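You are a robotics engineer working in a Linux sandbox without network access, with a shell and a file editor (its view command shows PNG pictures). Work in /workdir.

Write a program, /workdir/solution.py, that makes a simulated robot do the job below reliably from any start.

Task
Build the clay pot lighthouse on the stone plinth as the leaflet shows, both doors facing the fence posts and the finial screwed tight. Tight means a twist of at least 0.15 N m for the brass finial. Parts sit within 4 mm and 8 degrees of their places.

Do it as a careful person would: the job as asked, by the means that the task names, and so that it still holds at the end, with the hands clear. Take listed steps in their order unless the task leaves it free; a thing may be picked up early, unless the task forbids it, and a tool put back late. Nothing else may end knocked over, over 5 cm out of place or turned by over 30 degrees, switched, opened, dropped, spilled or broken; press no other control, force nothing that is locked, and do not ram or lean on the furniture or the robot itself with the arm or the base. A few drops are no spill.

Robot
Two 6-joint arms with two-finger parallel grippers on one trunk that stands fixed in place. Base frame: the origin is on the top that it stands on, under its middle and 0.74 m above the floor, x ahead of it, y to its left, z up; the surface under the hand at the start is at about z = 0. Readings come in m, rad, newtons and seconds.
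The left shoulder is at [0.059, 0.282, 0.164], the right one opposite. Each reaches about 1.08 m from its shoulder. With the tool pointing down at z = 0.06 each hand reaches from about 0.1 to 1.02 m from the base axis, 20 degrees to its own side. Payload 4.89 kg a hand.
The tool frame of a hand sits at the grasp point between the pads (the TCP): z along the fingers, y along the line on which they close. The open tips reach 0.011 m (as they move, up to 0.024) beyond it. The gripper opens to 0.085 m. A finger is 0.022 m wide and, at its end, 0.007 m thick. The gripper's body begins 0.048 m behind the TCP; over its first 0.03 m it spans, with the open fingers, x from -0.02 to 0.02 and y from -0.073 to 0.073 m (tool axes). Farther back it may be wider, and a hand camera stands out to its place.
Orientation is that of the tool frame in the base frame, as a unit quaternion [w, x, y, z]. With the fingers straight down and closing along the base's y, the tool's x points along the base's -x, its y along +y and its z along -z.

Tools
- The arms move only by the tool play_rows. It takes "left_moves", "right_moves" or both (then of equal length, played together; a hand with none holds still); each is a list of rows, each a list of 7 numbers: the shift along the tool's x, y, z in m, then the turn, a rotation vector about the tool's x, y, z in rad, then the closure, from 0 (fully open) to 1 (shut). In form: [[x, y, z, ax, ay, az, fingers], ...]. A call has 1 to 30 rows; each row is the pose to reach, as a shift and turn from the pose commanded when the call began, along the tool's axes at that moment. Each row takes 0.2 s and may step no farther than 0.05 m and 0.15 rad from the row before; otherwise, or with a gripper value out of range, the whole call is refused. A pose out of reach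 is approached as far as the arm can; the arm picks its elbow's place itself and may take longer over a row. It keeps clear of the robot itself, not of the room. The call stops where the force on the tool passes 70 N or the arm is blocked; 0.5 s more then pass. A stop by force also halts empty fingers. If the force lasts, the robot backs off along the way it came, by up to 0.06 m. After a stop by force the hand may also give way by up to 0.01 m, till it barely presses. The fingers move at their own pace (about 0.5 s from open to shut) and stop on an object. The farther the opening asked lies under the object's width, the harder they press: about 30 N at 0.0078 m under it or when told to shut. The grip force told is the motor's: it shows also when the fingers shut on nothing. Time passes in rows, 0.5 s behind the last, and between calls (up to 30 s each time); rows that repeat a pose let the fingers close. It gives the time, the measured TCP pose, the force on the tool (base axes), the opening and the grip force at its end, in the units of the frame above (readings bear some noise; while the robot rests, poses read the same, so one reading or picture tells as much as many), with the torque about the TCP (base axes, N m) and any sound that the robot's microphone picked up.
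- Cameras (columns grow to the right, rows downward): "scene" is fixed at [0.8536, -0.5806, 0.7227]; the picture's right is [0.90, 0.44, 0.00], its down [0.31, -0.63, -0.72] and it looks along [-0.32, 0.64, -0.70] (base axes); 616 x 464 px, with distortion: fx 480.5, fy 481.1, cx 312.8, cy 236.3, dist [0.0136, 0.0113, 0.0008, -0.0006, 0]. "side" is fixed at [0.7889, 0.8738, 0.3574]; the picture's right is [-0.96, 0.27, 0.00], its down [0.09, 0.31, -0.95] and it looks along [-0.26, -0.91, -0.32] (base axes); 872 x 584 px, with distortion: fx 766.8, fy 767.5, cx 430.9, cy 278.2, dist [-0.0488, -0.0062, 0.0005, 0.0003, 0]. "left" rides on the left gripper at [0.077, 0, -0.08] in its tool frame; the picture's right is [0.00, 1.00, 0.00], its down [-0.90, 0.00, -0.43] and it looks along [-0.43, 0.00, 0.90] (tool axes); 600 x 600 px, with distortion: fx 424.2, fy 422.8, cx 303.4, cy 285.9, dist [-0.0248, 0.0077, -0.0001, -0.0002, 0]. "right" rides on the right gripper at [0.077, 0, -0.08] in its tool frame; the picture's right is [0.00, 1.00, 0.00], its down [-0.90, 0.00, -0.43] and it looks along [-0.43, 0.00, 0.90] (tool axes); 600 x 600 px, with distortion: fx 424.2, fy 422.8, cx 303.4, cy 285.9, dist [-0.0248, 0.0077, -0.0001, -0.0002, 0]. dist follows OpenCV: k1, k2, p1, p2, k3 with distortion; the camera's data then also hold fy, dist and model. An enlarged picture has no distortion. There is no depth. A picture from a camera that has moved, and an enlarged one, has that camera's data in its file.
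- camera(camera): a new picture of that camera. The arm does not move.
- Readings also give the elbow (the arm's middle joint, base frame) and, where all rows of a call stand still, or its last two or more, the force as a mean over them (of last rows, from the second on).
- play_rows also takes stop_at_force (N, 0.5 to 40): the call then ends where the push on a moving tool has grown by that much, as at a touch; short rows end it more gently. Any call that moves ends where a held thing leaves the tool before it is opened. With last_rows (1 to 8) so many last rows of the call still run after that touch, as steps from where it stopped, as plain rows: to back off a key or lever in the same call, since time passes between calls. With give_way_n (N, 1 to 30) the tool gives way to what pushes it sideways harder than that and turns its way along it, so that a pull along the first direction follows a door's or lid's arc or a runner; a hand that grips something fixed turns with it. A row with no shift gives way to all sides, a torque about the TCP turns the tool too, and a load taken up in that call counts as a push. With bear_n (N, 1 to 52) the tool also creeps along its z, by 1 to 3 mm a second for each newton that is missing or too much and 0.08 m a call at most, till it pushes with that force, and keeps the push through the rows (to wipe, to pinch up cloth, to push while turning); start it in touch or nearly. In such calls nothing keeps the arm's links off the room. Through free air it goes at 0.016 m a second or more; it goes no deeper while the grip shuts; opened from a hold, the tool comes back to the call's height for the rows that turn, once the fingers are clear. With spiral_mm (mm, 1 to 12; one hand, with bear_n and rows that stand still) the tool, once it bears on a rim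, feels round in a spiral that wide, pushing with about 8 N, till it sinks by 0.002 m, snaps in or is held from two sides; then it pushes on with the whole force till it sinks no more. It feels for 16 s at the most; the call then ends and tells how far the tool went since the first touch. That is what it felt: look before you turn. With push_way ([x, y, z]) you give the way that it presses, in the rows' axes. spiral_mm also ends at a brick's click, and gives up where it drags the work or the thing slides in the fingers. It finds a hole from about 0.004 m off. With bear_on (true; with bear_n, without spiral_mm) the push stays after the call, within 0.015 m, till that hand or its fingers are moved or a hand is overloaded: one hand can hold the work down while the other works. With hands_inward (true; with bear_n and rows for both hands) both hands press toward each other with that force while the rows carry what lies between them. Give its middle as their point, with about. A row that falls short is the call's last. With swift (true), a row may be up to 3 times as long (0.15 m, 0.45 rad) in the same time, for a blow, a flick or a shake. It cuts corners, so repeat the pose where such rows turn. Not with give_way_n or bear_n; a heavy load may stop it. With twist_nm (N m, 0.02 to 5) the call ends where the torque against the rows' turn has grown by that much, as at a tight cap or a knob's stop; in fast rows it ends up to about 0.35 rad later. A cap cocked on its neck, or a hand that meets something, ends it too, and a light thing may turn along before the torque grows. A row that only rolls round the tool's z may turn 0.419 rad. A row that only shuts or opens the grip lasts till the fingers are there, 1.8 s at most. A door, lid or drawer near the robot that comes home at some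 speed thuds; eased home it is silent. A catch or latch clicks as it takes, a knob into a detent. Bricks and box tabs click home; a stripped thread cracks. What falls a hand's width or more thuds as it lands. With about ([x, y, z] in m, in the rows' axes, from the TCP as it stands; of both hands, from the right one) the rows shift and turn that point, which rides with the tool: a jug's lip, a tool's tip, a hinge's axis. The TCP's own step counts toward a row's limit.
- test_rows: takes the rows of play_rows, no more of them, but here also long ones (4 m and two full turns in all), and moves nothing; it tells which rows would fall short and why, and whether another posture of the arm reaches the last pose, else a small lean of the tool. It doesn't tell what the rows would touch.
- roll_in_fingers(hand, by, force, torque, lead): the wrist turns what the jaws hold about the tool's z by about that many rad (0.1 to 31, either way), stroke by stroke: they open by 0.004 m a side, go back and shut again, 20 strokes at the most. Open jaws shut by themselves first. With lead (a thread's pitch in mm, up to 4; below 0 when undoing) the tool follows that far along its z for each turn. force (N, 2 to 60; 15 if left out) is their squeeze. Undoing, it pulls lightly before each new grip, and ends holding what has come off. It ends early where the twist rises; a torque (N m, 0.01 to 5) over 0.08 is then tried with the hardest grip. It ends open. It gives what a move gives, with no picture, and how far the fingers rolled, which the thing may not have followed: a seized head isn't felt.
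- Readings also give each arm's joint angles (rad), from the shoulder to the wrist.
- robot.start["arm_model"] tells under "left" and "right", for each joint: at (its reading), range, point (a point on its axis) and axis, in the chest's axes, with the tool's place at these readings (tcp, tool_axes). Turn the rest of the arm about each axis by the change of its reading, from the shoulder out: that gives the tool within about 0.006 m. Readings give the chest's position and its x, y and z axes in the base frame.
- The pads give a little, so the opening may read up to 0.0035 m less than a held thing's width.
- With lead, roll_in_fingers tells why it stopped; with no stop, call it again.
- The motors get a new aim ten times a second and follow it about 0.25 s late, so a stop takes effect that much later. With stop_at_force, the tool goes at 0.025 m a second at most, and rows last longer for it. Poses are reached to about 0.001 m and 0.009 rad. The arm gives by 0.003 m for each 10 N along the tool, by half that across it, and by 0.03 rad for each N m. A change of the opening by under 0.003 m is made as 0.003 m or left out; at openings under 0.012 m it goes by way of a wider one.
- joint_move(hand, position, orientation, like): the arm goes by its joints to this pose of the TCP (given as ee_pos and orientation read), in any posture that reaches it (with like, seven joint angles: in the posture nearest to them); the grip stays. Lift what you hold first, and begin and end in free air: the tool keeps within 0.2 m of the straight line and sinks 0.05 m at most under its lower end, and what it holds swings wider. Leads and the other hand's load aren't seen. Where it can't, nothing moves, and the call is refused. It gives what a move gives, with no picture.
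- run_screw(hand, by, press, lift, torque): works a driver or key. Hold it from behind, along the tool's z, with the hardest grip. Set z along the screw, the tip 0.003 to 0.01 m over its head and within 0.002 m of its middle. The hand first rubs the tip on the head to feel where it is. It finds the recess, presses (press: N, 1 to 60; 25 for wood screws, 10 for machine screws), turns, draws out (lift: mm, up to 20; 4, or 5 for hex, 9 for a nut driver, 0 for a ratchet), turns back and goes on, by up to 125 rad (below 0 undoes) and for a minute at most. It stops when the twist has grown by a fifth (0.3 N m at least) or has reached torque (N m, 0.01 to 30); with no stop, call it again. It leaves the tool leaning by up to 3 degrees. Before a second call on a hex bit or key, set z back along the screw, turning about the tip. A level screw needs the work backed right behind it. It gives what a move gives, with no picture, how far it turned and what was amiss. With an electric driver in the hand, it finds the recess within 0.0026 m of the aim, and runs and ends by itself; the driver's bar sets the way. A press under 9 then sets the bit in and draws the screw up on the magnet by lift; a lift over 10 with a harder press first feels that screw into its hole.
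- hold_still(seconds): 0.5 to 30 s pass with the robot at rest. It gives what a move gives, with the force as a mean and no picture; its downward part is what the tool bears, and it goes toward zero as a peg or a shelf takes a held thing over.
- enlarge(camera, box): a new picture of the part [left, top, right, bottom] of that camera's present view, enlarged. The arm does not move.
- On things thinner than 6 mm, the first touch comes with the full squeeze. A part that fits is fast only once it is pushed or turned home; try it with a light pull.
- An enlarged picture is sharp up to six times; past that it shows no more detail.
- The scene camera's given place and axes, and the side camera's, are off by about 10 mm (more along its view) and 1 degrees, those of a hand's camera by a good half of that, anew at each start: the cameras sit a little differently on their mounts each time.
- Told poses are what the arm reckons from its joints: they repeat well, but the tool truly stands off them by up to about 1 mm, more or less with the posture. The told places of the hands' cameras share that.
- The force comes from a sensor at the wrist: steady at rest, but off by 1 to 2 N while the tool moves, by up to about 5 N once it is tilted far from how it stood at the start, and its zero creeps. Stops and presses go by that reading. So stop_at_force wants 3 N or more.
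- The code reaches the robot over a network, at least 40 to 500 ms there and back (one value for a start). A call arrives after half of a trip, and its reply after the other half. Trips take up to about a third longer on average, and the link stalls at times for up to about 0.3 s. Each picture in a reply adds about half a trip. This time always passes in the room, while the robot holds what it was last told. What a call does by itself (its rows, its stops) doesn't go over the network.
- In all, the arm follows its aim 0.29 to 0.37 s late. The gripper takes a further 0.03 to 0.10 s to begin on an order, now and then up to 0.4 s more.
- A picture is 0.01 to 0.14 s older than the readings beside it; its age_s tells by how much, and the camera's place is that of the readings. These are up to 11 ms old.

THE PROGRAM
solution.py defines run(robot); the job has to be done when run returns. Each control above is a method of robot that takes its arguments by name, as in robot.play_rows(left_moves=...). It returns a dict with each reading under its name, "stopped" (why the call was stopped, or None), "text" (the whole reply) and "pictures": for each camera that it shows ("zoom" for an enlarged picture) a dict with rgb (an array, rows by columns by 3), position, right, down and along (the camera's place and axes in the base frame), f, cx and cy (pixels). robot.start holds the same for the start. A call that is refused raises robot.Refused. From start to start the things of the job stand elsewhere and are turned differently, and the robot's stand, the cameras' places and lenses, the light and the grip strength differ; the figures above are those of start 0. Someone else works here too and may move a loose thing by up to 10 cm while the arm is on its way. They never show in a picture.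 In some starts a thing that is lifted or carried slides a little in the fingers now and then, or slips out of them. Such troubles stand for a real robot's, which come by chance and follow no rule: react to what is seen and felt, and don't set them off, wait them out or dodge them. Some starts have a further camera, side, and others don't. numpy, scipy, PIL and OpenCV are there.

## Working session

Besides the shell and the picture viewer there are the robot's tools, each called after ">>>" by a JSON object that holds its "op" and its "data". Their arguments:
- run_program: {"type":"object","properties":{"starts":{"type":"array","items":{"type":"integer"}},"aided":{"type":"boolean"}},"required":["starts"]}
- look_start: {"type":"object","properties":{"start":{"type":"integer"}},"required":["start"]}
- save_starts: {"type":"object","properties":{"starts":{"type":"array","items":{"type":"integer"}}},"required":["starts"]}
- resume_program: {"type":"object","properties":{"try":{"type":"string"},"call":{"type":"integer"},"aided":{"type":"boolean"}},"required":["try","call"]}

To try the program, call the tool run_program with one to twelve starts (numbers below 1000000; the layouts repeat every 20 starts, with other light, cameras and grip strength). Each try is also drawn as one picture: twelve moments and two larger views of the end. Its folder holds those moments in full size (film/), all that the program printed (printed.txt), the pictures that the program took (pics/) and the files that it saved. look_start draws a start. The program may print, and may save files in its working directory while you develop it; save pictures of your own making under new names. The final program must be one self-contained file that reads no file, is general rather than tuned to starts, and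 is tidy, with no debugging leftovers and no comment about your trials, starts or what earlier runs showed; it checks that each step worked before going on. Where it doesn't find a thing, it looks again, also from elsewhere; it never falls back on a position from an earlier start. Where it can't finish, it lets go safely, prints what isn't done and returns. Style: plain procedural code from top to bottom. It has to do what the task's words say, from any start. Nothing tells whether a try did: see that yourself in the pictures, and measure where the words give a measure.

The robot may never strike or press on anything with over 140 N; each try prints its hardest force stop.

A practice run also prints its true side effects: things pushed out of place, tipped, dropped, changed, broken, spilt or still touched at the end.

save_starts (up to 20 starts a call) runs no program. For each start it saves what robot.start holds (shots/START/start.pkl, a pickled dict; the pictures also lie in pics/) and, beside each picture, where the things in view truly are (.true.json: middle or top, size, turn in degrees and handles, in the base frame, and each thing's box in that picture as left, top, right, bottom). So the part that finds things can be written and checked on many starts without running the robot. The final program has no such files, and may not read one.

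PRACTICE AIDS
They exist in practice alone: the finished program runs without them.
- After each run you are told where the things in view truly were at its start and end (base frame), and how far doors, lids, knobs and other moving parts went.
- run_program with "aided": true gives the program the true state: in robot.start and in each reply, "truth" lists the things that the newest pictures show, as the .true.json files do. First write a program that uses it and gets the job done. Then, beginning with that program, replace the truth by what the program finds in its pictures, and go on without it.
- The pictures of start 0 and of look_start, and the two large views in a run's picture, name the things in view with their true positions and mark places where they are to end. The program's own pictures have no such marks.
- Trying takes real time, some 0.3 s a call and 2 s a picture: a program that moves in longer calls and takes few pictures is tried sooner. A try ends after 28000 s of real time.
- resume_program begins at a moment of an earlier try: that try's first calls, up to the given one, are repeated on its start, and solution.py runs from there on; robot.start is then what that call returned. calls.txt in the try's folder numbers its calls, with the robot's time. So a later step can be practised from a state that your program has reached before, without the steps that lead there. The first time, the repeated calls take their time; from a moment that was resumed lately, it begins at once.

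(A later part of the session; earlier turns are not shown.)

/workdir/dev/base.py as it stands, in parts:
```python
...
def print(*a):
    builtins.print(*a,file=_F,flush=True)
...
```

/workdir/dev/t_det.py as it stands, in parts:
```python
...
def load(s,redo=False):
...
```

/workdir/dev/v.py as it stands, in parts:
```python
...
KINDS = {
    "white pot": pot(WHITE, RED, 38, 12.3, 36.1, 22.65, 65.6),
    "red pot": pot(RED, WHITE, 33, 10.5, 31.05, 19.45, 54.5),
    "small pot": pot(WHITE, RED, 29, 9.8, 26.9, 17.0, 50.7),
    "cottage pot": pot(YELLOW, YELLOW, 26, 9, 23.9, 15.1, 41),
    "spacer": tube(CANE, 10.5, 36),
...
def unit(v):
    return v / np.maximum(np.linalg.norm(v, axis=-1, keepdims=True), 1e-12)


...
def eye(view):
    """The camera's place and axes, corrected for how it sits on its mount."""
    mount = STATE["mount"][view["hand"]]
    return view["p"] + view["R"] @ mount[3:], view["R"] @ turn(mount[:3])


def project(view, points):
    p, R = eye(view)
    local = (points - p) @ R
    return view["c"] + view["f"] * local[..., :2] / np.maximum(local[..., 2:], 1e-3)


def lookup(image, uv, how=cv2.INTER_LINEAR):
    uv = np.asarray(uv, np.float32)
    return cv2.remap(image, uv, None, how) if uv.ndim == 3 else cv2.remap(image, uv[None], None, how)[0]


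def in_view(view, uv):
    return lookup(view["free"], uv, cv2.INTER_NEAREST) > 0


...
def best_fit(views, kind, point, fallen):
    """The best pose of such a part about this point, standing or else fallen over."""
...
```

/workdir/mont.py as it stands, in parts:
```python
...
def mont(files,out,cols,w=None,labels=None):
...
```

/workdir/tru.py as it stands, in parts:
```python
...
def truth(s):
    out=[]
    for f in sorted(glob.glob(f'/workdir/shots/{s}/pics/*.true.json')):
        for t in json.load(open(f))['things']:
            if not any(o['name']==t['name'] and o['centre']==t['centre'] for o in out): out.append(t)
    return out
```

```bash
cd /workdir; cat solution.py; cat dev/base.py; cat dev/t_det.py; cat dev/show.py; cat tru.py; cat mont.py
```

```text
import time, pickle
import numpy as np, cv2
from scipy.spatial.transform import Rotation as Rot
np.set_printoptions(precision=4,suppress=True,linewidth=160)
S={}
import builtins
_F=open("trace.txt","a")
def print(*a):
    builtins.print(*a,file=_F,flush=True)
def note(r):
    S['last']=r
    return r
def pose(h):
    r=S['last'];q=r[h+'_orientation']
    return np.array(r[h+'_ee_pos'],float),Rot.from_quat([q[1],q[2],q[3],q[0]]).as_matrix()
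def orient(az,tilt,flip=False):
    """az: heading of the fingers, tilt from vertical; camera below/behind unless flip"""
    R=Rot.from_euler('z',az).as_matrix()@Rot.from_euler('y',np.pi-tilt).as_matrix()
    return R@np.diag([-1,-1,1]) if flip else R
def move(h,p,R,c=None,step=0.04,turn=0.13,**kw):
    p0,R0=pose(h)
    if c is None: c=S.get('c'+h,0)
    S['c'+h]=c
    d=R0.T@(np.array(p)-p0); w=Rot.from_matrix(R0.T@R).as_rotvec()
    n=int(max(1,np.ceil(np.linalg.norm(d)/step),np.ceil(np.linalg.norm(w)/turn)))
    assert n<=30,n
    rows=[[*map(float,d*k/n),*map(float,w*k/n),float(c)] for k in range(1,n+1)]
    t=time.time()
    r=note(S['robot'].play_rows(**{h+'_moves':rows},**kw))
    p1,R1=pose(h)
    print('move',h,n,'t',r['time'],'real %.1f'%(time.time()-t),'err',(p1-p)*1000,'rot',Rot.from_matrix(R1@R.T).as_rotvec(),'F',r[h+'_contact_force'],'w',r[h+'_width'],r[h+'_grasp_force'],'q',r[h+'_joint angles'],r['stopped'],list(r.get('pictures',{})))
    return r
def proj(pic,P):
    P=np.asarray(P,float)-pic['position']
    z=P@pic['along']
    return np.stack([pic['cx']+pic['f']*(P@pic['right'])/z,pic['cy']+pic.get('fy',pic['f'])*(P@pic['down'])/z],-1),z
def zoom_at(cam,pic,P,rad):
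    uv,z=proj(pic,P);r=pic['f']*rad/z
    H,W=pic['rgb'].shape[:2]
    box=[max(0,uv[0]-r*W/H),max(0,uv[1]-r),min(W,uv[0]+r*W/H),min(H,uv[1]+r)]
    t=time.time()
    o=S['robot'].enlarge(camera=cam,box=[int(b) for b in box])
    print('zoom',cam,box,o['text'][-100:],'real %.1f'%(time.time()-t))
    return o['pictures']['zoom']
LOG=[]
def snap(h,tag=''):
    r=S['robot'].camera(camera=h)
    pic=dict(r['pictures'][h]); pic['tool']=pose(h); pic['hand']=h; pic['tag']=tag; pic['width']=S['last'][h+'_width']; pic['q']=S['last'][h+'_joint angles']
    LOG.append(pic)
    return pic
def dump():
    pickle.dump((S['robot'].start,LOG),open('log.pkl','wb'))
CAM=np.array([0.077,0,-0.08]); ALONG=np.array([-0.4307,0,0.9025])
def aim(h,target,az,tilt,dist,flip=False,off=0.0):
    R=orient(np.radians(az),np.radians(tilt),flip)
    d=ALONG*np.cos(off)+np.array([0.9025,0,0.4307])*np.sin(off)
    return move(h,np.array(target)-R@(CAM+d*dist),R)
def reach(w): return 0.011+np.sqrt(0.0575**2-(w/2-0.0055)**2)-0.044
def clo(w): return float(np.clip(1-w/0.085,0,1))
def campose(h,eye,az,tilt):
    R=orient(np.radians(az),np.radians(tilt))
    return move(h,np.array(eye)-R@CAM,R)
def run(robot):
    S['robot']=robot; note(robot.start)
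    for h,s in (('left',1),('right',-1)):
        if abs(S['last'][h+'_joint angles'][0])>1.5:
            r=note(robot.joint_move(hand=h,position=[0.5,s*0.62,0.36],orientation=[0,0,1,0],like=[-0.7,0,0,1.6,1.6,1.57,-0.7])); print(r['text'])
    move('left',[0.40,0.62,0.40],orient(0,0))
    for h,s in (('right',-1),('left',1)):
        y0=0.04
        for x,y,z,az,tilt in ((0.52,0.40,0.48,0,-20),(0.31,0.28,0.48,0,0),(0.63,0.28,0.42,0,-30),(0.52,0.14,0.48,0,-20)):
            campose(h,(x,y0+s*y,z),az,tilt); snap(h)
        for az in (-90,30,150):
            move(h,[0.46,0.04,0.33],orient(np.radians(-s*az),0)); snap(h)
        move(h,[0.46,0.04+s*0.1,0.36],orient(0,0))
        move(h,[0.40,s*0.62,0.40],orient(0,0))
    dump()
import time, pickle
import numpy as np, cv2
from scipy.spatial.transform import Rotation as Rot
np.set_printoptions(precision=4,suppress=True,linewidth=160)
S={}
import builtins
_F=open("trace.txt","a")
def print(*a):
    builtins.print(*a,file=_F,flush=True)
def note(r):
    S['last']=r
    return r
def pose(h):
    r=S['last'];q=r[h+'_orientation']
    return np.array(r[h+'_ee_pos'],float),Rot.from_quat([q[1],q[2],q[3],q[0]]).as_matrix()
def orient(az,tilt,flip=False):
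    """az: heading of the fingers, tilt from vertical; camera below/behind unless flip"""
    R=Rot.from_euler('z',az).as_matrix()@Rot.from_euler('y',np.pi-tilt).as_matrix()
    return R@np.diag([-1,-1,1]) if flip else R
def move(h,p,R,c=None,step=0.04,turn=0.13,**kw):
    p0,R0=pose(h)
    if c is None: c=S.get('c'+h,0)
    S['c'+h]=c
    d=R0.T@(np.array(p)-p0); w=Rot.from_matrix(R0.T@R).as_rotvec()
    n=int(max(1,np.ceil(np.linalg.norm(d)/step),np.ceil(np.linalg.norm(w)/turn)))
    assert n<=30,n
    rows=[[*map(float,d*k/n),*map(float,w*k/n),float(c)] for k in range(1,n+1)]
    t=time.time()
    r=note(S['robot'].play_rows(**{h+'_moves':rows},**kw))
    p1,R1=pose(h)
    print('move',h,n,'t',r['time'],'real %.1f'%(time.time()-t),'err',(p1-p)*1000,'rot',Rot.from_matrix(R1@R.T).as_rotvec(),'F',r[h+'_contact_force'],'w',r[h+'_width'],r[h+'_grasp_force'],'q',r[h+'_joint angles'],r['stopped'],list(r.get('pictures',{})))
    return r
def proj(pic,P):
    P=np.asarray(P,float)-pic['position']
    z=P@pic['along']
    return np.stack([pic['cx']+pic['f']*(P@pic['right'])/z,pic['cy']+pic.get('fy',pic['f'])*(P@pic['down'])/z],-1),z
def zoom_at(cam,pic,P,rad):
    uv,z=proj(pic,P);r=pic['f']*rad/z
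    H,W=pic['rgb'].shape[:2]
    box=[max(0,uv[0]-r*W/H),max(0,uv[1]-r),min(W,uv[0]+r*W/H),min(H,uv[1]+r)]
    t=time.time()
    o=S['robot'].enlarge(camera=cam,box=[int(b) for b in box])
    print('zoom',cam,box,o['text'][-100:],'real %.1f'%(time.time()-t))
    return o['pictures']['zoom']
LOG=[]
def snap(h,tag=''):
    r=S['robot'].camera(camera=h)
    pic=dict(r['pictures'][h]); pic['tool']=pose(h); pic['hand']=h; pic['tag']=tag; pic['width']=S['last'][h+'_width']; pic['q']=S['last'][h+'_joint angles']
    LOG.append(pic)
    return pic
def dump():
    pickle.dump((S['robot'].start,LOG),open('log.pkl','wb'))
CAM=np.array([0.077,0,-0.08]); ALONG=np.array([-0.4307,0,0.9025])
def aim(h,target,az,tilt,dist,flip=False,off=0.0):
    R=orient(np.radians(az),np.radians(tilt),flip)
    d=ALONG*np.cos(off)+np.array([0.9025,0,0.4307])*np.sin(off)
    return move(h,np.array(target)-R@(CAM+d*dist),R)
def reach(w): return 0.011+np.sqrt(0.0575**2-(w/2-0.0055)**2)-0.044
def clo(w): return float(np.clip(1-w/0.085,0,1))
import sys,pickle,time,os; sys.path.insert(0,'dev')
from v import *
from tru import truth
from PIL import Image
from mont import mont
np.set_printoptions(precision=1,suppress=True,linewidth=200)
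NAME={'white tower pot':'white pot','red tower pot':'red pot','small tower pot':'small pot','cottage pot':'cottage pot','cane spacer':'spacer','lantern bead':'bead','gallery saucer':'saucer','lantern roof':'lantern roof','cottage roof':'cottage roof','brass finial':'finial','fence post':'post'}
def load(s,redo=False):
    st,L=pickle.load(open(f'runs/008_start{s}/log.pkl','rb'))
    fn=f'dev/state{s}.pkl'; cached=os.path.exists(fn) and not redo
    STATE['mount']=dict(left=np.zeros(6),right=np.zeros(6))
    if cached: STATE.update(pickle.load(open(fn,'rb')))
    V=[make_view(p,p['hand'],p['tool'][0],p['width']) for p in L]
    if not cached:
        t=time.time()
        for h in('right','left'):
            U=[v for v in V if v['hand']==h]
            STATE['wood'][h]=wood_colour(U); STATE['plinth'][h]=calibrate(U[1:])
        t1=time.time()
        map_bench(V[:4]+V[7:11],STATE['plinth']['right']); pickle.dump(STATE,open(fn,'wb'))
        print('times %.1f %.1f'%(t1-t,time.time()-t1),end=' ')
    return V,[dict(t,kind=NAME[t['name']]) for t in truth(s) if t['name'] in NAME]
if __name__=='__main__':
  C2=pickle.load(open('dev/cal2.pkl','rb')); ims=[]
  for s in map(int,sys.argv[1:]):
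    V,T=load(s,'REDO' in os.environ); V=V[:4]+V[7:11]; t0=time.time()
    if 'CAL' in os.environ: print('start',s,[(h,round(STATE['plinth'][h]['score'],2),(STATE['plinth'][h]['p']-C2[s,h][2]['p'])[:2]*1000,(STATE['mount'][h]-C2[s,h][0])*1000) for h in('right','left')])
    if 'CAL' in os.environ: print('   leaflet %.2f'%STATE['leaflet']['score'],STATE['leaflet']['p']*1000,np.degrees(rotvec(STATE['leaflet']['R'])[2]).round(),'boards',[(round(b['score'],2),b['p'][:2]*1000,np.degrees(rotvec(b['R'])[2]).round().item()) for b in STATE['boards']],len(STATE['rag']))
    F=find_parts(V,ORDER,[],(0.15,0.8,-0.56,0.7)); o=''
    for P in F:
        t=min([t for t in T if t['kind']==P['kind']],key=lambda t:np.linalg.norm(centre(P)-t['centre']))
        e=np.linalg.norm(centre(P)-t['centre'])*1000; tl=np.degrees(np.arccos(P['R'][2,2]))
        if e>2.5 or abs(tl-t['tilt'])>3 or P['score']<0.75: o+=' | %s %.2f/%d e%.1f t%.0f/%d'%(P['kind'],P['score'],P['views'],e,tl,t['tilt'])
    print(s,len(STATE['rag']),len(F),o,'missing',[k for k in set(ORDER) if ORDER.count(k)>sum(P['kind']==k for P in F)],'%.1f'%(time.time()-t0))
    ims.append(Image.fromarray((STATE['bare'].T*255).astype(np.uint8)))
  mont(ims,'pics/t.png',4)
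from PIL import Image
def show(M,v,P,size=None,out=300,reach=2):
    np,cv2=M.np,M.cv2
    K=M.KINDS[P['kind']]; c=M.project(v,M.centre(P)); 
    if size is None: size=int(2.3*np.hypot(K['radius'],K['height']/2)*v['f']/np.linalg.norm(M.centre(P)-v['p']))+8
    z=out/size; A=np.array([[z,0,out/2-z*c[0]],[0,z,out/2-z*c[1]]])
    im=cv2.warpAffine(v['img'],A,(out,out),flags=cv2.INTER_CUBIC).clip(0,255).astype(np.uint8)
    X,T,S=M.outline(v,P); off,cl,g=M.find_edges(v,X,T,S,reach)
    for u,o,k,s in zip(M.project(v,X),off,cl,S):
        col=(90,90,90) if k<0 else ((0,255,0) if k>0.6 and abs(o)<0.6*reach else (255,160,0) if k>0.6 else (255,0,255)) if s[0]!=s[1] else ((0,255,255) if k>0.3 and abs(o)<0.6*reach else (0,0,255))
        cv2.circle(im,tuple(int(round(x*8)) for x in A@[*u,1]),10,col,-1,cv2.LINE_AA,3)
    return Image.fromarray(im)
import json,glob,os
def truth(s):
    out=[]
    for f in sorted(glob.glob(f'/workdir/shots/{s}/pics/*.true.json')):
        for t in json.load(open(f))['things']:
            if not any(o['name']==t['name'] and o['centre']==t['centre'] for o in out): out.append(t)
    return out
import sys
from PIL import Image, ImageDraw
def mont(files,out,cols,w=None,labels=None):
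    ims=[Image.open(f).convert('RGB') if isinstance(f,str) else f for f in files]
    if w: ims=[i.resize((w,int(i.height*w/i.width)),Image.LANCZOS) for i in ims]
    W=max(i.width for i in ims);H=max(i.height for i in ims)
    rows=(len(ims)+cols-1)//cols
    M=Image.new('RGB',(W*cols,H*rows))
    d=ImageDraw.Draw(M)
    for k,i in enumerate(ims):
        M.paste(i,((k%cols)*W,(k//cols)*H))
        d.text(((k%cols)*W+3,(k//cols)*H+3),labels[k] if labels else (str(files[k])[-28:] if isinstance(files[k],str) else str(k)),fill=(255,255,0))
    M.save(out)
if __name__=='__main__':
    mont(sys.argv[4:],sys.argv[1],int(sys.argv[2]),int(sys.argv[3]) or None)
```

View /workdir/start0/pics/000_scene.png

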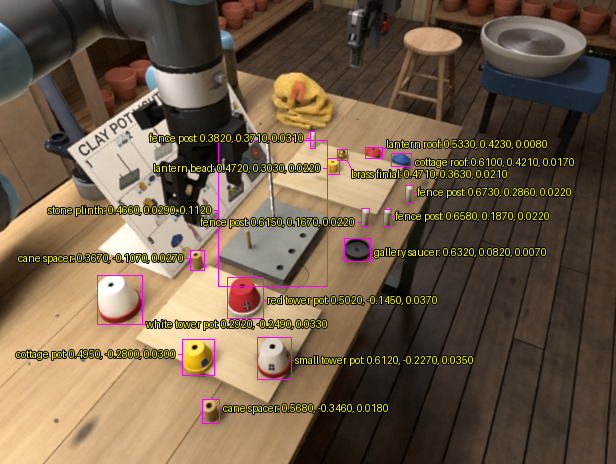

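```bash
cd /workdir; ls pics | tail -50; ls runs/007_start2; cat runs/007_start2/calls.txt | head -80; ls shots; ls shots/1; python3 -c "
import pickle
d=pickle.load(open('shots/1/start.pkl','rb'))
for k,v in d.items():
    if k not in('pictures',): print(k, str(v)[:1500])
"
```

```text
s7.png
t.png
t2.png
calls.txt
film
film.png
log.pkl
pics
printed.txt
solution.py
trace.txt
1 2.1 s play_rows
2 2.2 s enlarge
3 3.8 s play_rows
4 5.1 s play_rows
5 5.2 s camera
6 5.4 s enlarge
7 7.1 s play_rows
8 11.3 s play_rows
9 14.6 s play_rows
10 16.5 s play_rows
11 18.9 s play_rows
12 18.9 s camera
13 19.9 s play_rows
14 20.9 s play_rows
15 21.0 s camera
16 23.0 s play_rows
17 27.7 s play_rows
18 30.7 s play_rows
19 30.8 s enlarge
20 33.7 s play_rows
21 38.5 s play_rows
22 40.6 s play_rows
23 42.0 s play_rows
24 43.6 s play_rows
25 45.7 s play_rows
26 49.0 s play_rows
27 51.0 s play_rows
28 53.3 s play_rows
29 53.4 s camera
30 55.0 s play_rows
31 56.0 s play_rows
32 56.0 s camera
33 58.2 s play_rows
34 60.6 s play_rows
35 63.5 s play_rows
36 63.6 s enlarge
37 66.5 s play_rows
38 68.9 s play_rows
39 71.0 s play_rows
40 72.4 s play_rows
41 73.3 s play_rows
42 75.5 s play_rows
43 78.8 s play_rows
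44 80.7 s play_rows
45 83.0 s play_rows
46 83.1 s camera
47 84.7 s play_rows
48 85.7 s play_rows
49 85.7 s camera
50 87.7 s play_rows
51 92.4 s play_rows
52 95.3 s play_rows
53 95.4 s enlarge
54 98.4 s play_rows
55 103.2 s play_rows
56 105.4 s play_rows
57 106.8 s play_rows
58 108.4 s play_rows
59 110.5 s play_rows
60 114.7 s play_rows
61 116.6 s play_rows
62 118.9 s play_rows
63 119.0 s camera
64 120.6 s play_rows
65 121.7 s play_rows
66 121.8 s camera
67 123.9 s play_rows
68 126.9 s play_rows
69 129.8 s play_rows
70 129.9 s enlarge
71 132.9 s play_rows
72 135.9 s play_rows
73 138.0 s play_rows
74 139.4 s play_rows
75 141.0 s play_rows
76 143.2 s play_rows
77 145.9 s play_rows
78 147.8 s play_rows
79 150.1 s play_rows
80 150.2 s camera
0
1
10
11
12
13
14
15
16
17
18
19
2
3
4
5
6
7
8
9
pics
start.pkl
stopped None
text time: 0.0
left_ee_pos: [0.5439, 0.2708, 0.2869]
left_orientation: [0.001, 0.0, 1.0, 0.0]
left_contact_force: [0.0, 0.0, 0.0]
left_wrist_torque: [0.0, 0.0, 0.0]
left_width: 0.0853
left_grasp_force: 0.0
left_joint angles: [0.031, 0.002, 0.0, 1.723, 1.726, 1.571, 0.031]
left_elbow: [0.0599, 0.4131, 0.5891]
right_ee_pos: [0.5454, -0.1303, 0.3243]
right_orientation: [0.0, -0.001, 1.0, -0.001]
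right_contact_force: [0.0, 0.0, 0.0]
right_wrist_torque: [0.0, 0.0, 0.0]
right_width: 0.0853
right_grasp_force: 0.0
right_joint angles: [0.3, 0.136, 0.0, 1.482, 1.618, 1.571, 0.297]
right_elbow: [0.1131, -0.3961, 0.5851]
chest position: [0.0, -0.0002, 0.1641]
chest axes: [[1.0, 0.0, 0.0], [0.0, 1.0, 0.0], [0.0, 0.0, 1.0]]
time 0.0
left_ee_pos [0.5439, 0.2708, 0.2869]
left_orientation [0.001, 0.0, 1.0, 0.0]
left_contact_force [0.0, 0.0, 0.0]
left_wrist_torque [0.0, 0.0, 0.0]
left_width 0.0853
left_grasp_force 0.0
left_joint angles [0.031, 0.002, 0.0, 1.723, 1.726, 1.571, 0.031]
left_elbow [0.0599, 0.4131, 0.5891]
right_ee_pos [0.5454, -0.1303, 0.3243]
right_orientation [0.0, -0.001, 1.0, -0.001]
right_contact_force [0.0, 0.0, 0.0]
right_wrist_torque [0.0, 0.0, 0.0]
right_width 0.0853
right_grasp_force 0.0
right_joint angles [0.3, 0.136, 0.0, 1.482, 1.618, 1.571, 0.297]
right_elbow [0.1131, -0.3961, 0.5851]
chest position [0.0, -0.0002, 0.1641]
chest axes [[1.0, 0.0, 0.0], [0.0, 1.0, 0.0], [0.0, 0.0, 1.0]]
arm_model {'left': {'at': [0.03072, 0.0014, 0.0, 1.72334, 1.72648, 1.57045, 0.03089], 'range': [[-2.96706, 2.96706], [-1.65806, 1.95477], [0.0, 0.0], [0.03491, 2.86234], [-1.15192, 4.76475], [-2.96706, 2.96706], [-3.05433, 3.05433]], 'point': [[0.06, 0.42, 0.0], [0.0557, 0.2821, 0.0], [0.0557, 0.2821, 0.0], [0.0603, 0.413, 0.425], [0.4475, 0.4011, 0.3649], [0.4436, 0.2741, 0.3649], [0.5437, 0.271, 0.2651]], 'axis': [[0.0, 0.0, -1.0], [0.0308, 0.9995, 0.0], [0.0, 0.0, 0.0], [0.0308, 0.9995, 0.0], [-0.0308, -0.9995, 0.0], [0.9995, -0.0308, 0.0018], [-0.0018, 0.0004, 1.0]], 'slides': [False, False, False, False, False, False, False], 'tcp': [0.544, 0.2709, 0.1231], 'tool_axes': [[-1.0, -0.0001, -0.0018], [-0.0001, 1.0, -0.0004], [0.0018, -0.0004, -1.0]]}, 'right': {'at': [0.2995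, 0.13631, 0.0, 1.48248, 1.61844, 1.57167, 0.29723], 'range': [[-2.96706, 2.96706], [-1.65806, 1.95477], [0.0, 0.0], [0.03491, 2.86234], [-1.15192, 4.76475], [-2.96706, 2.96706], [-3.05433, 3.05433]], 'point': [[0.06, -0.42, 0.0], [0.0193, -0.2881, 0.0], [0.0193, -0.2881, 0.0], [0.1131, -0.3963, 0.4211], [0.4872, -0.2807, 0.4023], [0.4498, -0.1594, 0.4023], [0.5453, -0.13, 0.3022]], 'axis': [[0.0, 0.0, 1.0], [-0.2951, 0.9555, 0.0], [0.0, 0.0, 0.0], [-0.2951, 0.9555, 0.0], [0.2951, -0.9555, 0.0], [-0.9555, -0.2951, 0.0004], [-0.0001, -0.0009, -1.0]], 'slides': [False, False, False, False, False, False, False], 'tcp': [0.5453, -0.1301, 0.1602], 'tool_axes': [[-1.0, -0.0023, 0.0001], [-0.0023, 1.0, -0.0009], [-0.0001,
```

```bash
cd /workdir; python3 -c "
from tru import truth
print(truth(0)[0]); print(truth(0)[3])
for s in range(20):
    T=truth(s); o=''
    for t in sorted(T,key=lambda t:t['name']):
        n=''.join(w[:2] for w in t['name'].split())
        o+=' %s(%d,%d'%(n,t['centre'][0]*1000,t['centre'][1]*1000)+(' y%d'%t.get('turn',t.get('yaw',0)) if n in('whtopo','copo','stpl') else '')+(' T%d'%t['tilt'] if t.get('tilt',0)>3 else '')+')'
    print(s,o)
"
```

```text
{'name': 'stone plinth', 'centre': [0.466, 0.029, 0.112], 'size': [0.2, 0.15, 0.224], 'yaw': 91.0, 'tilt': 0, 'foot_top_z': [0.0, 0.224], 'box': [-15, -23, 148, 178]}
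{'name': 'red tower pot', 'centre': [0.502, -0.145, 0.037], 'size': [0.066, 0.066, 0.055], 'yaw': 91.0, 'tilt': 0, 'foot_top_z': [0.009, 0.064]}
0  brfi(471,363) casp(568,-346) casp(367,-107) copo(495,-280 y72) coro(610,421 T12) fepo(382,371) fepo(615,167) fepo(673,286) fepo(658,187) gasa(632,82) labe(472,303) laro(533,423) retopo(502,-145) smtopo(612,-227) stpl(466,29 y91) whtopo(292,-249 y-128)
1  brfi(480,315) casp(647,-182) casp(682,-40) copo(566,-211 y-142) coro(650,39) fepo(636,114) fepo(514,456) fepo(540,276) fepo(579,192) gasa(465,148 T19) labe(480,255) laro(664,401) retopo(643,-337 T13) smtopo(644,-123 T11) stpl(466,-14 y82) whtopo(425,-326 y31)
2  brfi(480,315) casp(560,-170) casp(608,-168) copo(449,-155 y-117) coro(609,81) fepo(670,68) fepo(665,274) fepo(678,103) fepo(616,215) gasa(466,421) labe(480,255) laro(616,400) retopo(607,-333) smtopo(606,-20) stpl(446,14 y86) whtopo(296,-309 y-159)
3  brfi(498,309) casp(640,-23) casp(632,-82) copo(572,-349 y-76) coro(643,36) fepo(613,117) fepo(532,286) fepo(632,201) fepo(596,382) gasa(318,313) labe(499,249) laro(589,467) retopo(585,-232) smtopo(663,-367 T11) stpl(442,10 y95) whtopo(407,-366 y55 T11)
4  brfi(480,315) casp(382,-156) casp(396,-301) copo(663,-338 y99) coro(429,454) fepo(370,204) fepo(511,390) fepo(661,149 T90) fepo(668,258) gasa(640,426) labe(480,255) laro(453,178) retopo(564,-327) smtopo(648,-135 T10) stpl(470,-17 y91) whtopo(446,-426 y178)
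5  brfi(498,329) casp(605,-73) casp(403,-303) copo(642,-369 y90 T12) coro(631,46) fepo(465,194) fepo(651,412) fepo(315,286) fepo(543,293) gasa(434,415) labe(492,269) laro(631,216) retopo(422,-189) smtopo(654,-289 T13) stpl(463,18 y94) whtopo(440,-436 y54)
6  brfi(480,315) casp(294,-307) casp(594,-378) copo(678,-288 y-15) coro(639,103) fepo(570,373 T90) fepo(376,333) fepo(367,292) fepo(666,169) gasa(503,151) labe(480,255) laro(502,407) retopo(553,-185) smtopo(614,-24) stpl(449,-17 y83) whtopo(365,-364 y-91 T8)
7  brfi(480,415) casp(449,-303) casp(602,-169) copo(387,-66 y93) coro(697,294) fepo(349,358) fepo(566,499) fepo(589,472 T90) fepo(549,574) gasa(635,38) labe(480,355) laro(614,366) retopo(654,-92 T11) smtopo(591,-273 T11) stpl(462,87 y98) whtopo(381,-208 y-73)
8  brfi(480,365) casp(665,-11) casp(676,-53) copo(654,-215 y-42 T11) coro(558,293) fepo(302,413) fepo(591,373) fepo(390,425 T90) fepo(294,348) gasa(406,279) labe(480,305) laro(466,428) retopo(655,125) smtopo(534,-130) stpl(473,61 y75) whtopo(338,-305 y35 T8)
9  brfi(480,315) casp(526,-187) casp(307,-312) copo(644,-110 y109) coro(647,80) fepo(430,196) fepo(384,190) fepo(480,411) fepo(528,416) gasa(640,-14) labe(480,255) laro(357,250 T20) retopo(440,-198) smtopo(655,-313 T12) stpl(460,13 y77) whtopo(420,-295 y90)
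10  brfi(447,400) casp(576,-23) casp(624,10) copo(566,-327 y122) coro(570,238) fepo(565,473) fepo(629,360) fepo(566,328) fepo(481,494) gasa(502,375) labe(441,340) laro(277,395) retopo(565,135) smtopo(477,-143) stpl(404,84 y97) whtopo(357,-244 y-144)
11  brfi(480,315) casp(566,-399) casp(590,-240) copo(644,-401 y-51) coro(548,283) fepo(417,445) fepo(529,369) fepo(620,278) fepo(593,422) gasa(416,155) labe(480,255) laro(567,186) retopo(391,-429) smtopo(306,-312) stpl(460,0 y90) whtopo(611,-159 y-161)
12  brfi(480,315) casp(317,-318) casp(508,-155) copo(501,-322 y81) coro(649,-75) fepo(646,101) fepo(242,269) fepo(678,350) fepo(403,409) gasa(467,424) labe(480,255) laro(641,194 T21) retopo(611,-259) smtopo(614,-363 T11) stpl(460,19 y101) whtopo(410,-292 y91)
13  brfi(487,354) casp(625,-126) casp(676,-169) copo(501,-145 y57) coro(641,18) fepo(676,328) fepo(633,466) fepo(407,447) fepo(438,249) gasa(651,192 T12) labe(484,294) laro(543,329) retopo(572,-392) smtopo(475,-389) stpl(444,55 y96) whtopo(291,-268 y81)
14  brfi(471,320) casp(404,-326) casp(325,-282) copo(254,-269 y-77) coro(318,285) fepo(645,-67) fepo(673,182) fepo(367,190) fepo(457,440) gasa(619,30) labe(474,260) laro(553,176) retopo(485,-199) smtopo(653,-321 T13) stpl(468,-12 y76) whtopo(416,-411 y-177)
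15  brfi(478,419) casp(630,-15) casp(494,-191) copo(639,73 y12) coro(477,560) fepo(632,277) fepo(517,290) fepo(458,307) fepo(676,390) gasa(699,204) labe(481,359) laro(560,525) retopo(432,-57) smtopo(622,-259 T13) stpl(455,97 y89) whtopo(400,-310 y149)
16  brfi(498,324) casp(668,-112) casp(515,-198) copo(494,-374 y-14 T15) coro(285,300) fepo(649,-6) fepo(345,283) fepo(554,220) fepo(681,316) gasa(637,139 T14) labe(494,264) laro(460,433) retopo(658,-316 T10) smtopo(614,-205) stpl(473,5 y79) whtopo(340,-326 y-78 T9)
17  brfi(480,365) casp(560,-255) casp(436,-183) copo(417,-119 y39) coro(700,217) fepo(655,466) fepo(678,369) fepo(680,135) fepo(326,304) gasa(285,366) labe(480,305) laro(620,291) retopo(613,43) smtopo(647,-210) stpl(474,75 y87) whtopo(424,-333 y26 T8)
18  brfi(497,414) casp(619,81) casp(456,-101) copo(569,-196 y-130) coro(533,565) fepo(536,285) fepo(559,325) fepo(416,414) fepo(604,-12) gasa(670,263 T12) labe(497,354) laro(234,381) retopo(548,-324) smtopo(531,-102) stpl(463,104 y93) whtopo(367,-178 y116)
19  brfi(499,351) casp(535,-310) casp(670,-259) copo(385,-234 y-61) coro(633,173 T16) fepo(268,350) fepo(677,237 T90) fepo(567,440) fepo(682,320) gasa(399,334) labe(499,291) laro(598,309) retopo(613,16) smtopo(678,-176) stpl(457,58 y82) whtopo(445,-121 y-38)
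```

```bash
cd /workdir; cat runs/007_start2/solution.py | sed -n '/^def run/,$p'; head -c 5000 runs/007_start2/trace.txt; ls runs/007_start2/pics | head -40
```

```text
def run(robot):
    S['robot']=robot; note(robot.start)
    side=robot.start['pictures']['side']
    T=robot.start['truth']
    print(side['position'])
    move('left',[0.40,0.62,0.40],orient(0,0))
    def show(cam,pic,c,rad,t):
        z=dict(zoom_at(cam,pic,c,rad)); z['tag']=t; z['hand']=cam; LOG.append(z)
    t=[t for t in T if t['name']=='small tower pot'][0]; c=np.array(t['centre'])
    show('side',side,c,0.05,t)
    aim('right',c,0,-25,0.36); aim('right',c,0,-25,0.24); show('right',snap('right',t),c,0.045,t)
    p,R=pose('right'); move('right',[p[0],p[1],0.33],R)
    move('right',[0.40,-0.62,0.40],orient(0,0))
    h='left'
    for name in ('brass finial','lantern roof','lantern bead','cottage roof','gallery saucer'):
        t=[t for t in T if t['name']==name][0]; c=np.array(t['centre']); w=t['size'][0]
        R=orient(-np.pi/2 if name in('brass finial','lantern bead','cottage roof') else 0,0)
        if name=='cottage roof': R=orient(0.6,0)
        g=np.array([c[0],c[1],t['foot_top_z'][0]+0.0015+reach(w)])
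        move(h,[c[0],c[1],0.30],R,c=clo(w+0.016)); move(h,g+[0,0,0.04],R); move(h,g,R,stop_at_force=8)
        snap(h,t)
        move(h,g,R,c=clo(w-0.006)); move(h,g+[0,0,0.03],R); snap(h,t); move(h,[c[0],c[1],0.30],R)
        q=np.array([0.6,0.5,0.3]); R2=orient(np.radians(55),np.radians(80))
        move(h,q,orient(np.radians(55),0)); move(h,q,R2)
        show('side',side,q+R2[:,2]*0.02,0.045,t)
        move(h,q,orient(np.radians(55),0))
        move(h,[c[0],c[1],0.30],R); move(h,g+[0,0,0.01],R); r=move(h,g-[0,0,0.003],R,stop_at_force=5); print(r['text'][-600:])
        move(h,pose(h)[0],R,c=clo(w+0.012)); move(h,[c[0],c[1],0.30],R)
    dump()
[1.2504 1.0682 0.523 ]
move left 7 t 2.1 real 1.9 err [-0.2  0.2  0. ] rot [-0.004 -0.004 -0.002] F [0.4, -0.2, -0.2] w 0.0853 0.0 q [-0.881, -0.276, 0.0, 1.669, 1.393, 1.567, -0.883] None []
zoom side [np.float64(349.69289484891544), np.float64(291.64145644344705), np.float64(435.20695023265), np.float64(348.91233757200325)] 10.13 times; it has an f, cx and cy of its own real 1.8
move right 4 t 3.8 real 1.9 err [-0.0601 -0.2    -0.241 ] rot [ 0.0024 -0.0031  0.0015] F [-1.1, 0.0, -0.5] w 0.0853 0.0 q [0.36, 0.787, 0.0, 0.588, 0.969, 1.421, 0.328] None []
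move right 3 t 5.1 real 1.1 err [-0.2321  0.3    -0.0452] rot [-0.0039  0.0032  0.0009] F [-0.5, 1.2, 0.4] w 0.0853 0.0 q [0.361, 0.782, 0.0, 0.906, 1.271, 1.422, 0.33] None []
zoom right [np.float64(223.43570664939296), np.float64(206.39583997834654), np.float64(381.9733894138204), np.float64(364.933522742774)] 3.78 times; it has an f, cx and cy of its own real 0.9
move right 5 t 7.1 real 1.6 err [ 0.3 -0.6  0.4] rot [-0.     -0.0039  0.    ] F [-1.1, 0.5, -0.8] w 0.0853 0.0 q [0.361, 0.878, 0.0, 0.29, 0.757, 1.424, 0.332] None []
move right 17 t 11.3 real 5.1 err [-1.6  0.2  0. ] rot [ 0.008  0.004 -0.004] F [0.1, 0.6, -0.2] w 0.0853 0.1 q [-0.883, -0.274, 0.0, 1.667, 1.386, 1.569, -0.88] None []
move left 13 t 14.6 real 4.4 err [ 0.5 -0.1 -0.1] rot [ 0.0028  0.     -0.0028] F [-0.1, 0.4, 0.3] w 0.0405 0.1 q [-0.068, -0.183, 0.0, 1.857, 1.674, 1.574, -1.639] None []
move left 6 t 16.5 real 2.1 err [-0.2    -0.2     0.4686] rot [-0.0028  0.      0.0113] F [-0.4, 0.6, 0.4] w 0.0405 0.1 q [-0.072, 0.066, 0.0, 2.267, 2.334, 1.567, -1.632] None []
move left 2 t 18.9 real 3.3 err [ 0.1    -0.1    -0.3314] rot [-0.0028 -0.     -0.0071] F [0.4, -0.2, 0.7] w 0.0405 0.1 q [-0.072, 0.161, 0.0, 2.311, 2.471, 1.567, -1.649] None []
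move left 1 t 19.9 real 1.9 err [ 0.1    -0.1    -0.1314] rot [ 0.0028 -0.0028 -0.0028] F [0.5, 0.1, 0.6] w 0.0239 17.9 q [-0.068, 0.161, 0.0, 2.313, 2.477, 1.573, -1.641] None []
move left 1 t 20.9 real 1.8 err [0.1    0.6    0.0686] rot [-0.0028  0.0057  0.0057] F [-0.7, -0.1, -0.6] w 0.0239 18.4 q [-0.072, 0.089, 0.0, 2.276, 2.361, 1.569, -1.637] None []
move left 6 t 23.0 real 4.0 err [-1.1 -1.3  0.3] rot [ 0.0042  0.0014 -0.0028] F [0.0, 0.1, -0.9] w 0.0239 18.3 q [-0.065, -0.185, 0.0, 1.857, 1.669, 1.574, -1.639] None []
move left 20 t 27.7 real 10.0 err [ 0.6  0.6 -0.2] rot [-0.0035 -0.0018  0.0032] F [0.3, -0.1, 0.0] w 0.0239 17.6 q [-0.398, 0.094, 0.0, 1.592, 1.688, 1.567, 0.567] None []
move left 11 t 30.7 real 6.4 err [-0.5 -0.3  0.1] rot [-0.001  -0.0076 -0.001 ] F [0.5, 2.9, 0.6] w 0.0239 18.0 q [-0.045, 0.342, 0.0, 2.182, 3.819, 2.464, 0.223] None []
zoom side [np.float64(576.750871331871), np.float64(198.3923190081887), np.float64(700.3716963125318), np.float64(281.1842476649615)] 6.95 times; it has an f, cx and cy of its own real 2.7
move left 11 t 33.7 real 5.6 err [-0.3  0.1  0.4] rot [0.0062 0.0055 0.0005] F [-0.2, 0.2, -0.7] w 0.0239 18.7 q [-0.393, 0.096, 0.0, 1.588, 1.681, 1.578, 0.567] None []
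move left 20 t 38.5 real 8.7 err [ 0.8  0.3 -0.3] rot [-0.0071  0.0042  0.0028] F [0.0, -0.2, -0.4] w 0.0239 17.9 q [-0.075, -0.182, 0.0, 1.854, 1.667, 1.564, -1.644] None []
move left 7 t 40.6 real 4.9 err [0.     0.4    0.0686] rot [ 0.0057 -0.0057 -0.0071] F [-0.5, -0.2, 0.0] w 0.0239 18.0 q [-0.068, 0.134, 0.0, 2.304, 2.443, 1.574, -1.646] None []
move left 1 t 42.0 real 3.0 err [0.9    0.6    2.6686] rot [-0.0042 -0.0014  0.0028] F [-0.1, 0.4, 1.3] w 0.0239 17.8 q [-0.073, 0.161, 0.0, 2.311, 2.473, 1.567, -1.642] stopped in row 1 (left hand): the force on the tool changed by as much as was asked; the commanded pose now lies on the row's line, as far along as the tool got []
right_orientation: [-0.003, 0.002, 1.0, 0.002]
right_contact_force: [-0.2, 0.9, 0.0]
right_wrist_torque: [-0.13, -0.03, -0.03]
right_width: 0.0853
right_grasp_force: 0.1
right_joint angles: [-0.88, -0.274, 0.0, 1.667, 1.388, 1.573, -0.874]
right_elbow: [-0.008, -0.327, 0.573]
left joints allow a turn about the tool's z of: [1.396, -4.712]
chest position: [0.0, 0.0, 0.1638]
chest axes: [[1.0, 0.0, 0.0], [0.0, 1.0, 0.0], [0.0, 0.0, 1.0]]
stopped in row 1 (left hand): the force on the tool changed by as much as was asked; the commanded pose now lies on the row's line, as far along as the tool got
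move left 1 t 43.6 real 2.0 err [ 0.  -0.1 -0.1] rot [0.0099 0.0014 0.0028] F [0.2, 0.0, 0.3] w 0.036 0.1 q [-0.066, 0.164, 0.0, 2.306, 2.468, 1.58, -1.635] None []
move left 7 t 45.7 real 3.1 err [-0.6  1.3  0.5] rot [-0.0071 -0.0014 -0.0071] F [0.0, 0.2, -0.3] w 0.036 0.1 q [-0.077, -0.19, 0.0, 1.861, 1.67, 1.564, -1.655] None []
move left 13 t 49.0 real 3.9 err [-0.3  0.7 -0.8] rot [ 0.004 -0.002  0.006] F [-0.1, -0.3, 0.1] w 0.058 0.1 q [-0.208, 0.117, 0.0, 1.567, 1.688, 1.574, -0.201] None []
move left 6 t 51.0 real 3.3 err [-1.1    -0.8    -0.0715] rot [-0.004  0.002 -0.004] F [0.0, 0.0, 0.4] w 0.058 0.1 q [-0.208, 0.346, 0.0, 1.943, 2.286, 1.569, -0.211] No000_left.json
000_left.png
000_right.json
000_right.png
000_scene.json
000_scene.png
000_side.json
000_side.png
002_zoom.json
002_zoom.png
006_right.json
006_right.png
007_zoom.json
007_zoom.png
015_left.json
015_left.png
018_left.json
018_left.png
024_zoom.json
024_zoom.png
037_left.json
037_left.png
041_left.json
041_left.png
046_zoom.json
046_zoom.png
059_left.json
059_left.png
063_left.json
063_left.png
068_zoom.json
068_zoom.png
081_left.json
081_left.png
085_left.json
085_left.png
090_zoom.json
090_zoom.png
102_left.json
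102_left.png
```

```bash
cd /workdir; python3 mont.py pics/t.png 4 400 runs/007_start2/pics/{015,018,037,041,081,085,102}_left.png runs/007_start2/pics/006_right.png; ls runs/006_start2/pics | head -50
```

```text
000_left.json
000_left.png
000_right.json
000_right.png
000_scene.json
000_scene.png
000_side.json
000_side.png
004_zoom.json
004_zoom.png
006_left.json
006_left.png
007_zoom.json
007_zoom.png
011_zoom.json
011_zoom.png
013_left.json
013_left.png
014_zoom.json
014_zoom.png
018_zoom.json
018_zoom.png
020_left.json
020_left.png
021_zoom.json
021_zoom.png
025_zoom.json
025_zoom.png
027_left.json
027_left.png
028_zoom.json
028_zoom.png
032_zoom.json
032_zoom.png
035_left.json
035_left.png
036_zoom.json
036_zoom.png
```

View /workdir/pics/t.png

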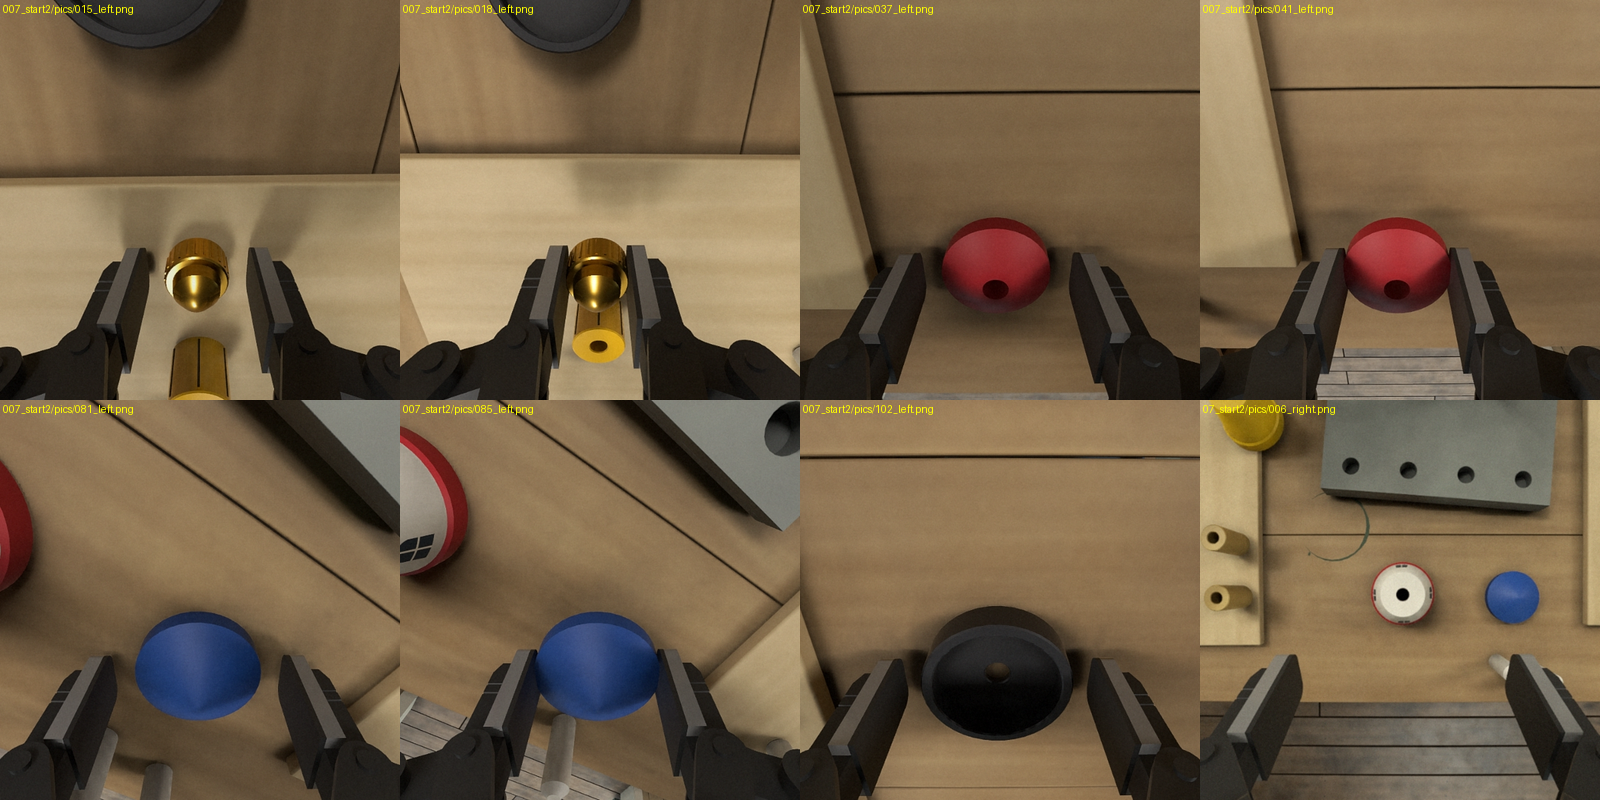

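```bash
cd /workdir; cat > dev/t_door.py <<'E'
import sys; sys.path.insert(0,'dev')
from t_det import *
ims=[];labs=[]
for s in map(int,sys.argv[1:]):
    V,T=load(s); V=V[:4]+V[7:11]
    for t in T:
        if t['kind'] not in('white pot','cottage pot'): continue
        P=best_fit(V,t['kind'],np.array(t['centre']),False)
        K=KINDS[t['kind']]; (r0,z0),(r1,z1)=K['profile'][5:7]
        a=np.radians(np.arange(-180,180,1.0)+t['yaw']-90); z=np.linspace(z1,z0,50)[:,None]; r=r0+(r1-r0)*(z-z0)/(z1-z0)
        X=P['p']+np.dstack([r*np.cos(a),r*np.sin(a),z+0*a])@P['R'].T
        N=unit(np.c_[np.cos(a),np.sin(a),0.26+0*a])@P['R'].T
        tot=0;cnt=1e-6
        for v in V:
            uv=project(v,X); f=(unit(eye(v)[0]-X)*N).sum(-1); w=(np.clip(f-0.1,0,1)**4*in_view(v,uv))[...,None]
            tot=tot+lookup(v['img'],uv)*w; cnt=cnt+w
        ims.append(Image.fromarray((tot/cnt).clip(0,255).astype(np.uint8)).resize((540,75))); labs.append('%d %d'%(s,t['yaw']))
mont(ims,'pics/t.png',2,None,labs)
E
python3 dev/t_door.py 1 6 7 8 9 12 13 14 15 17 19
```

```text
(no output)
```

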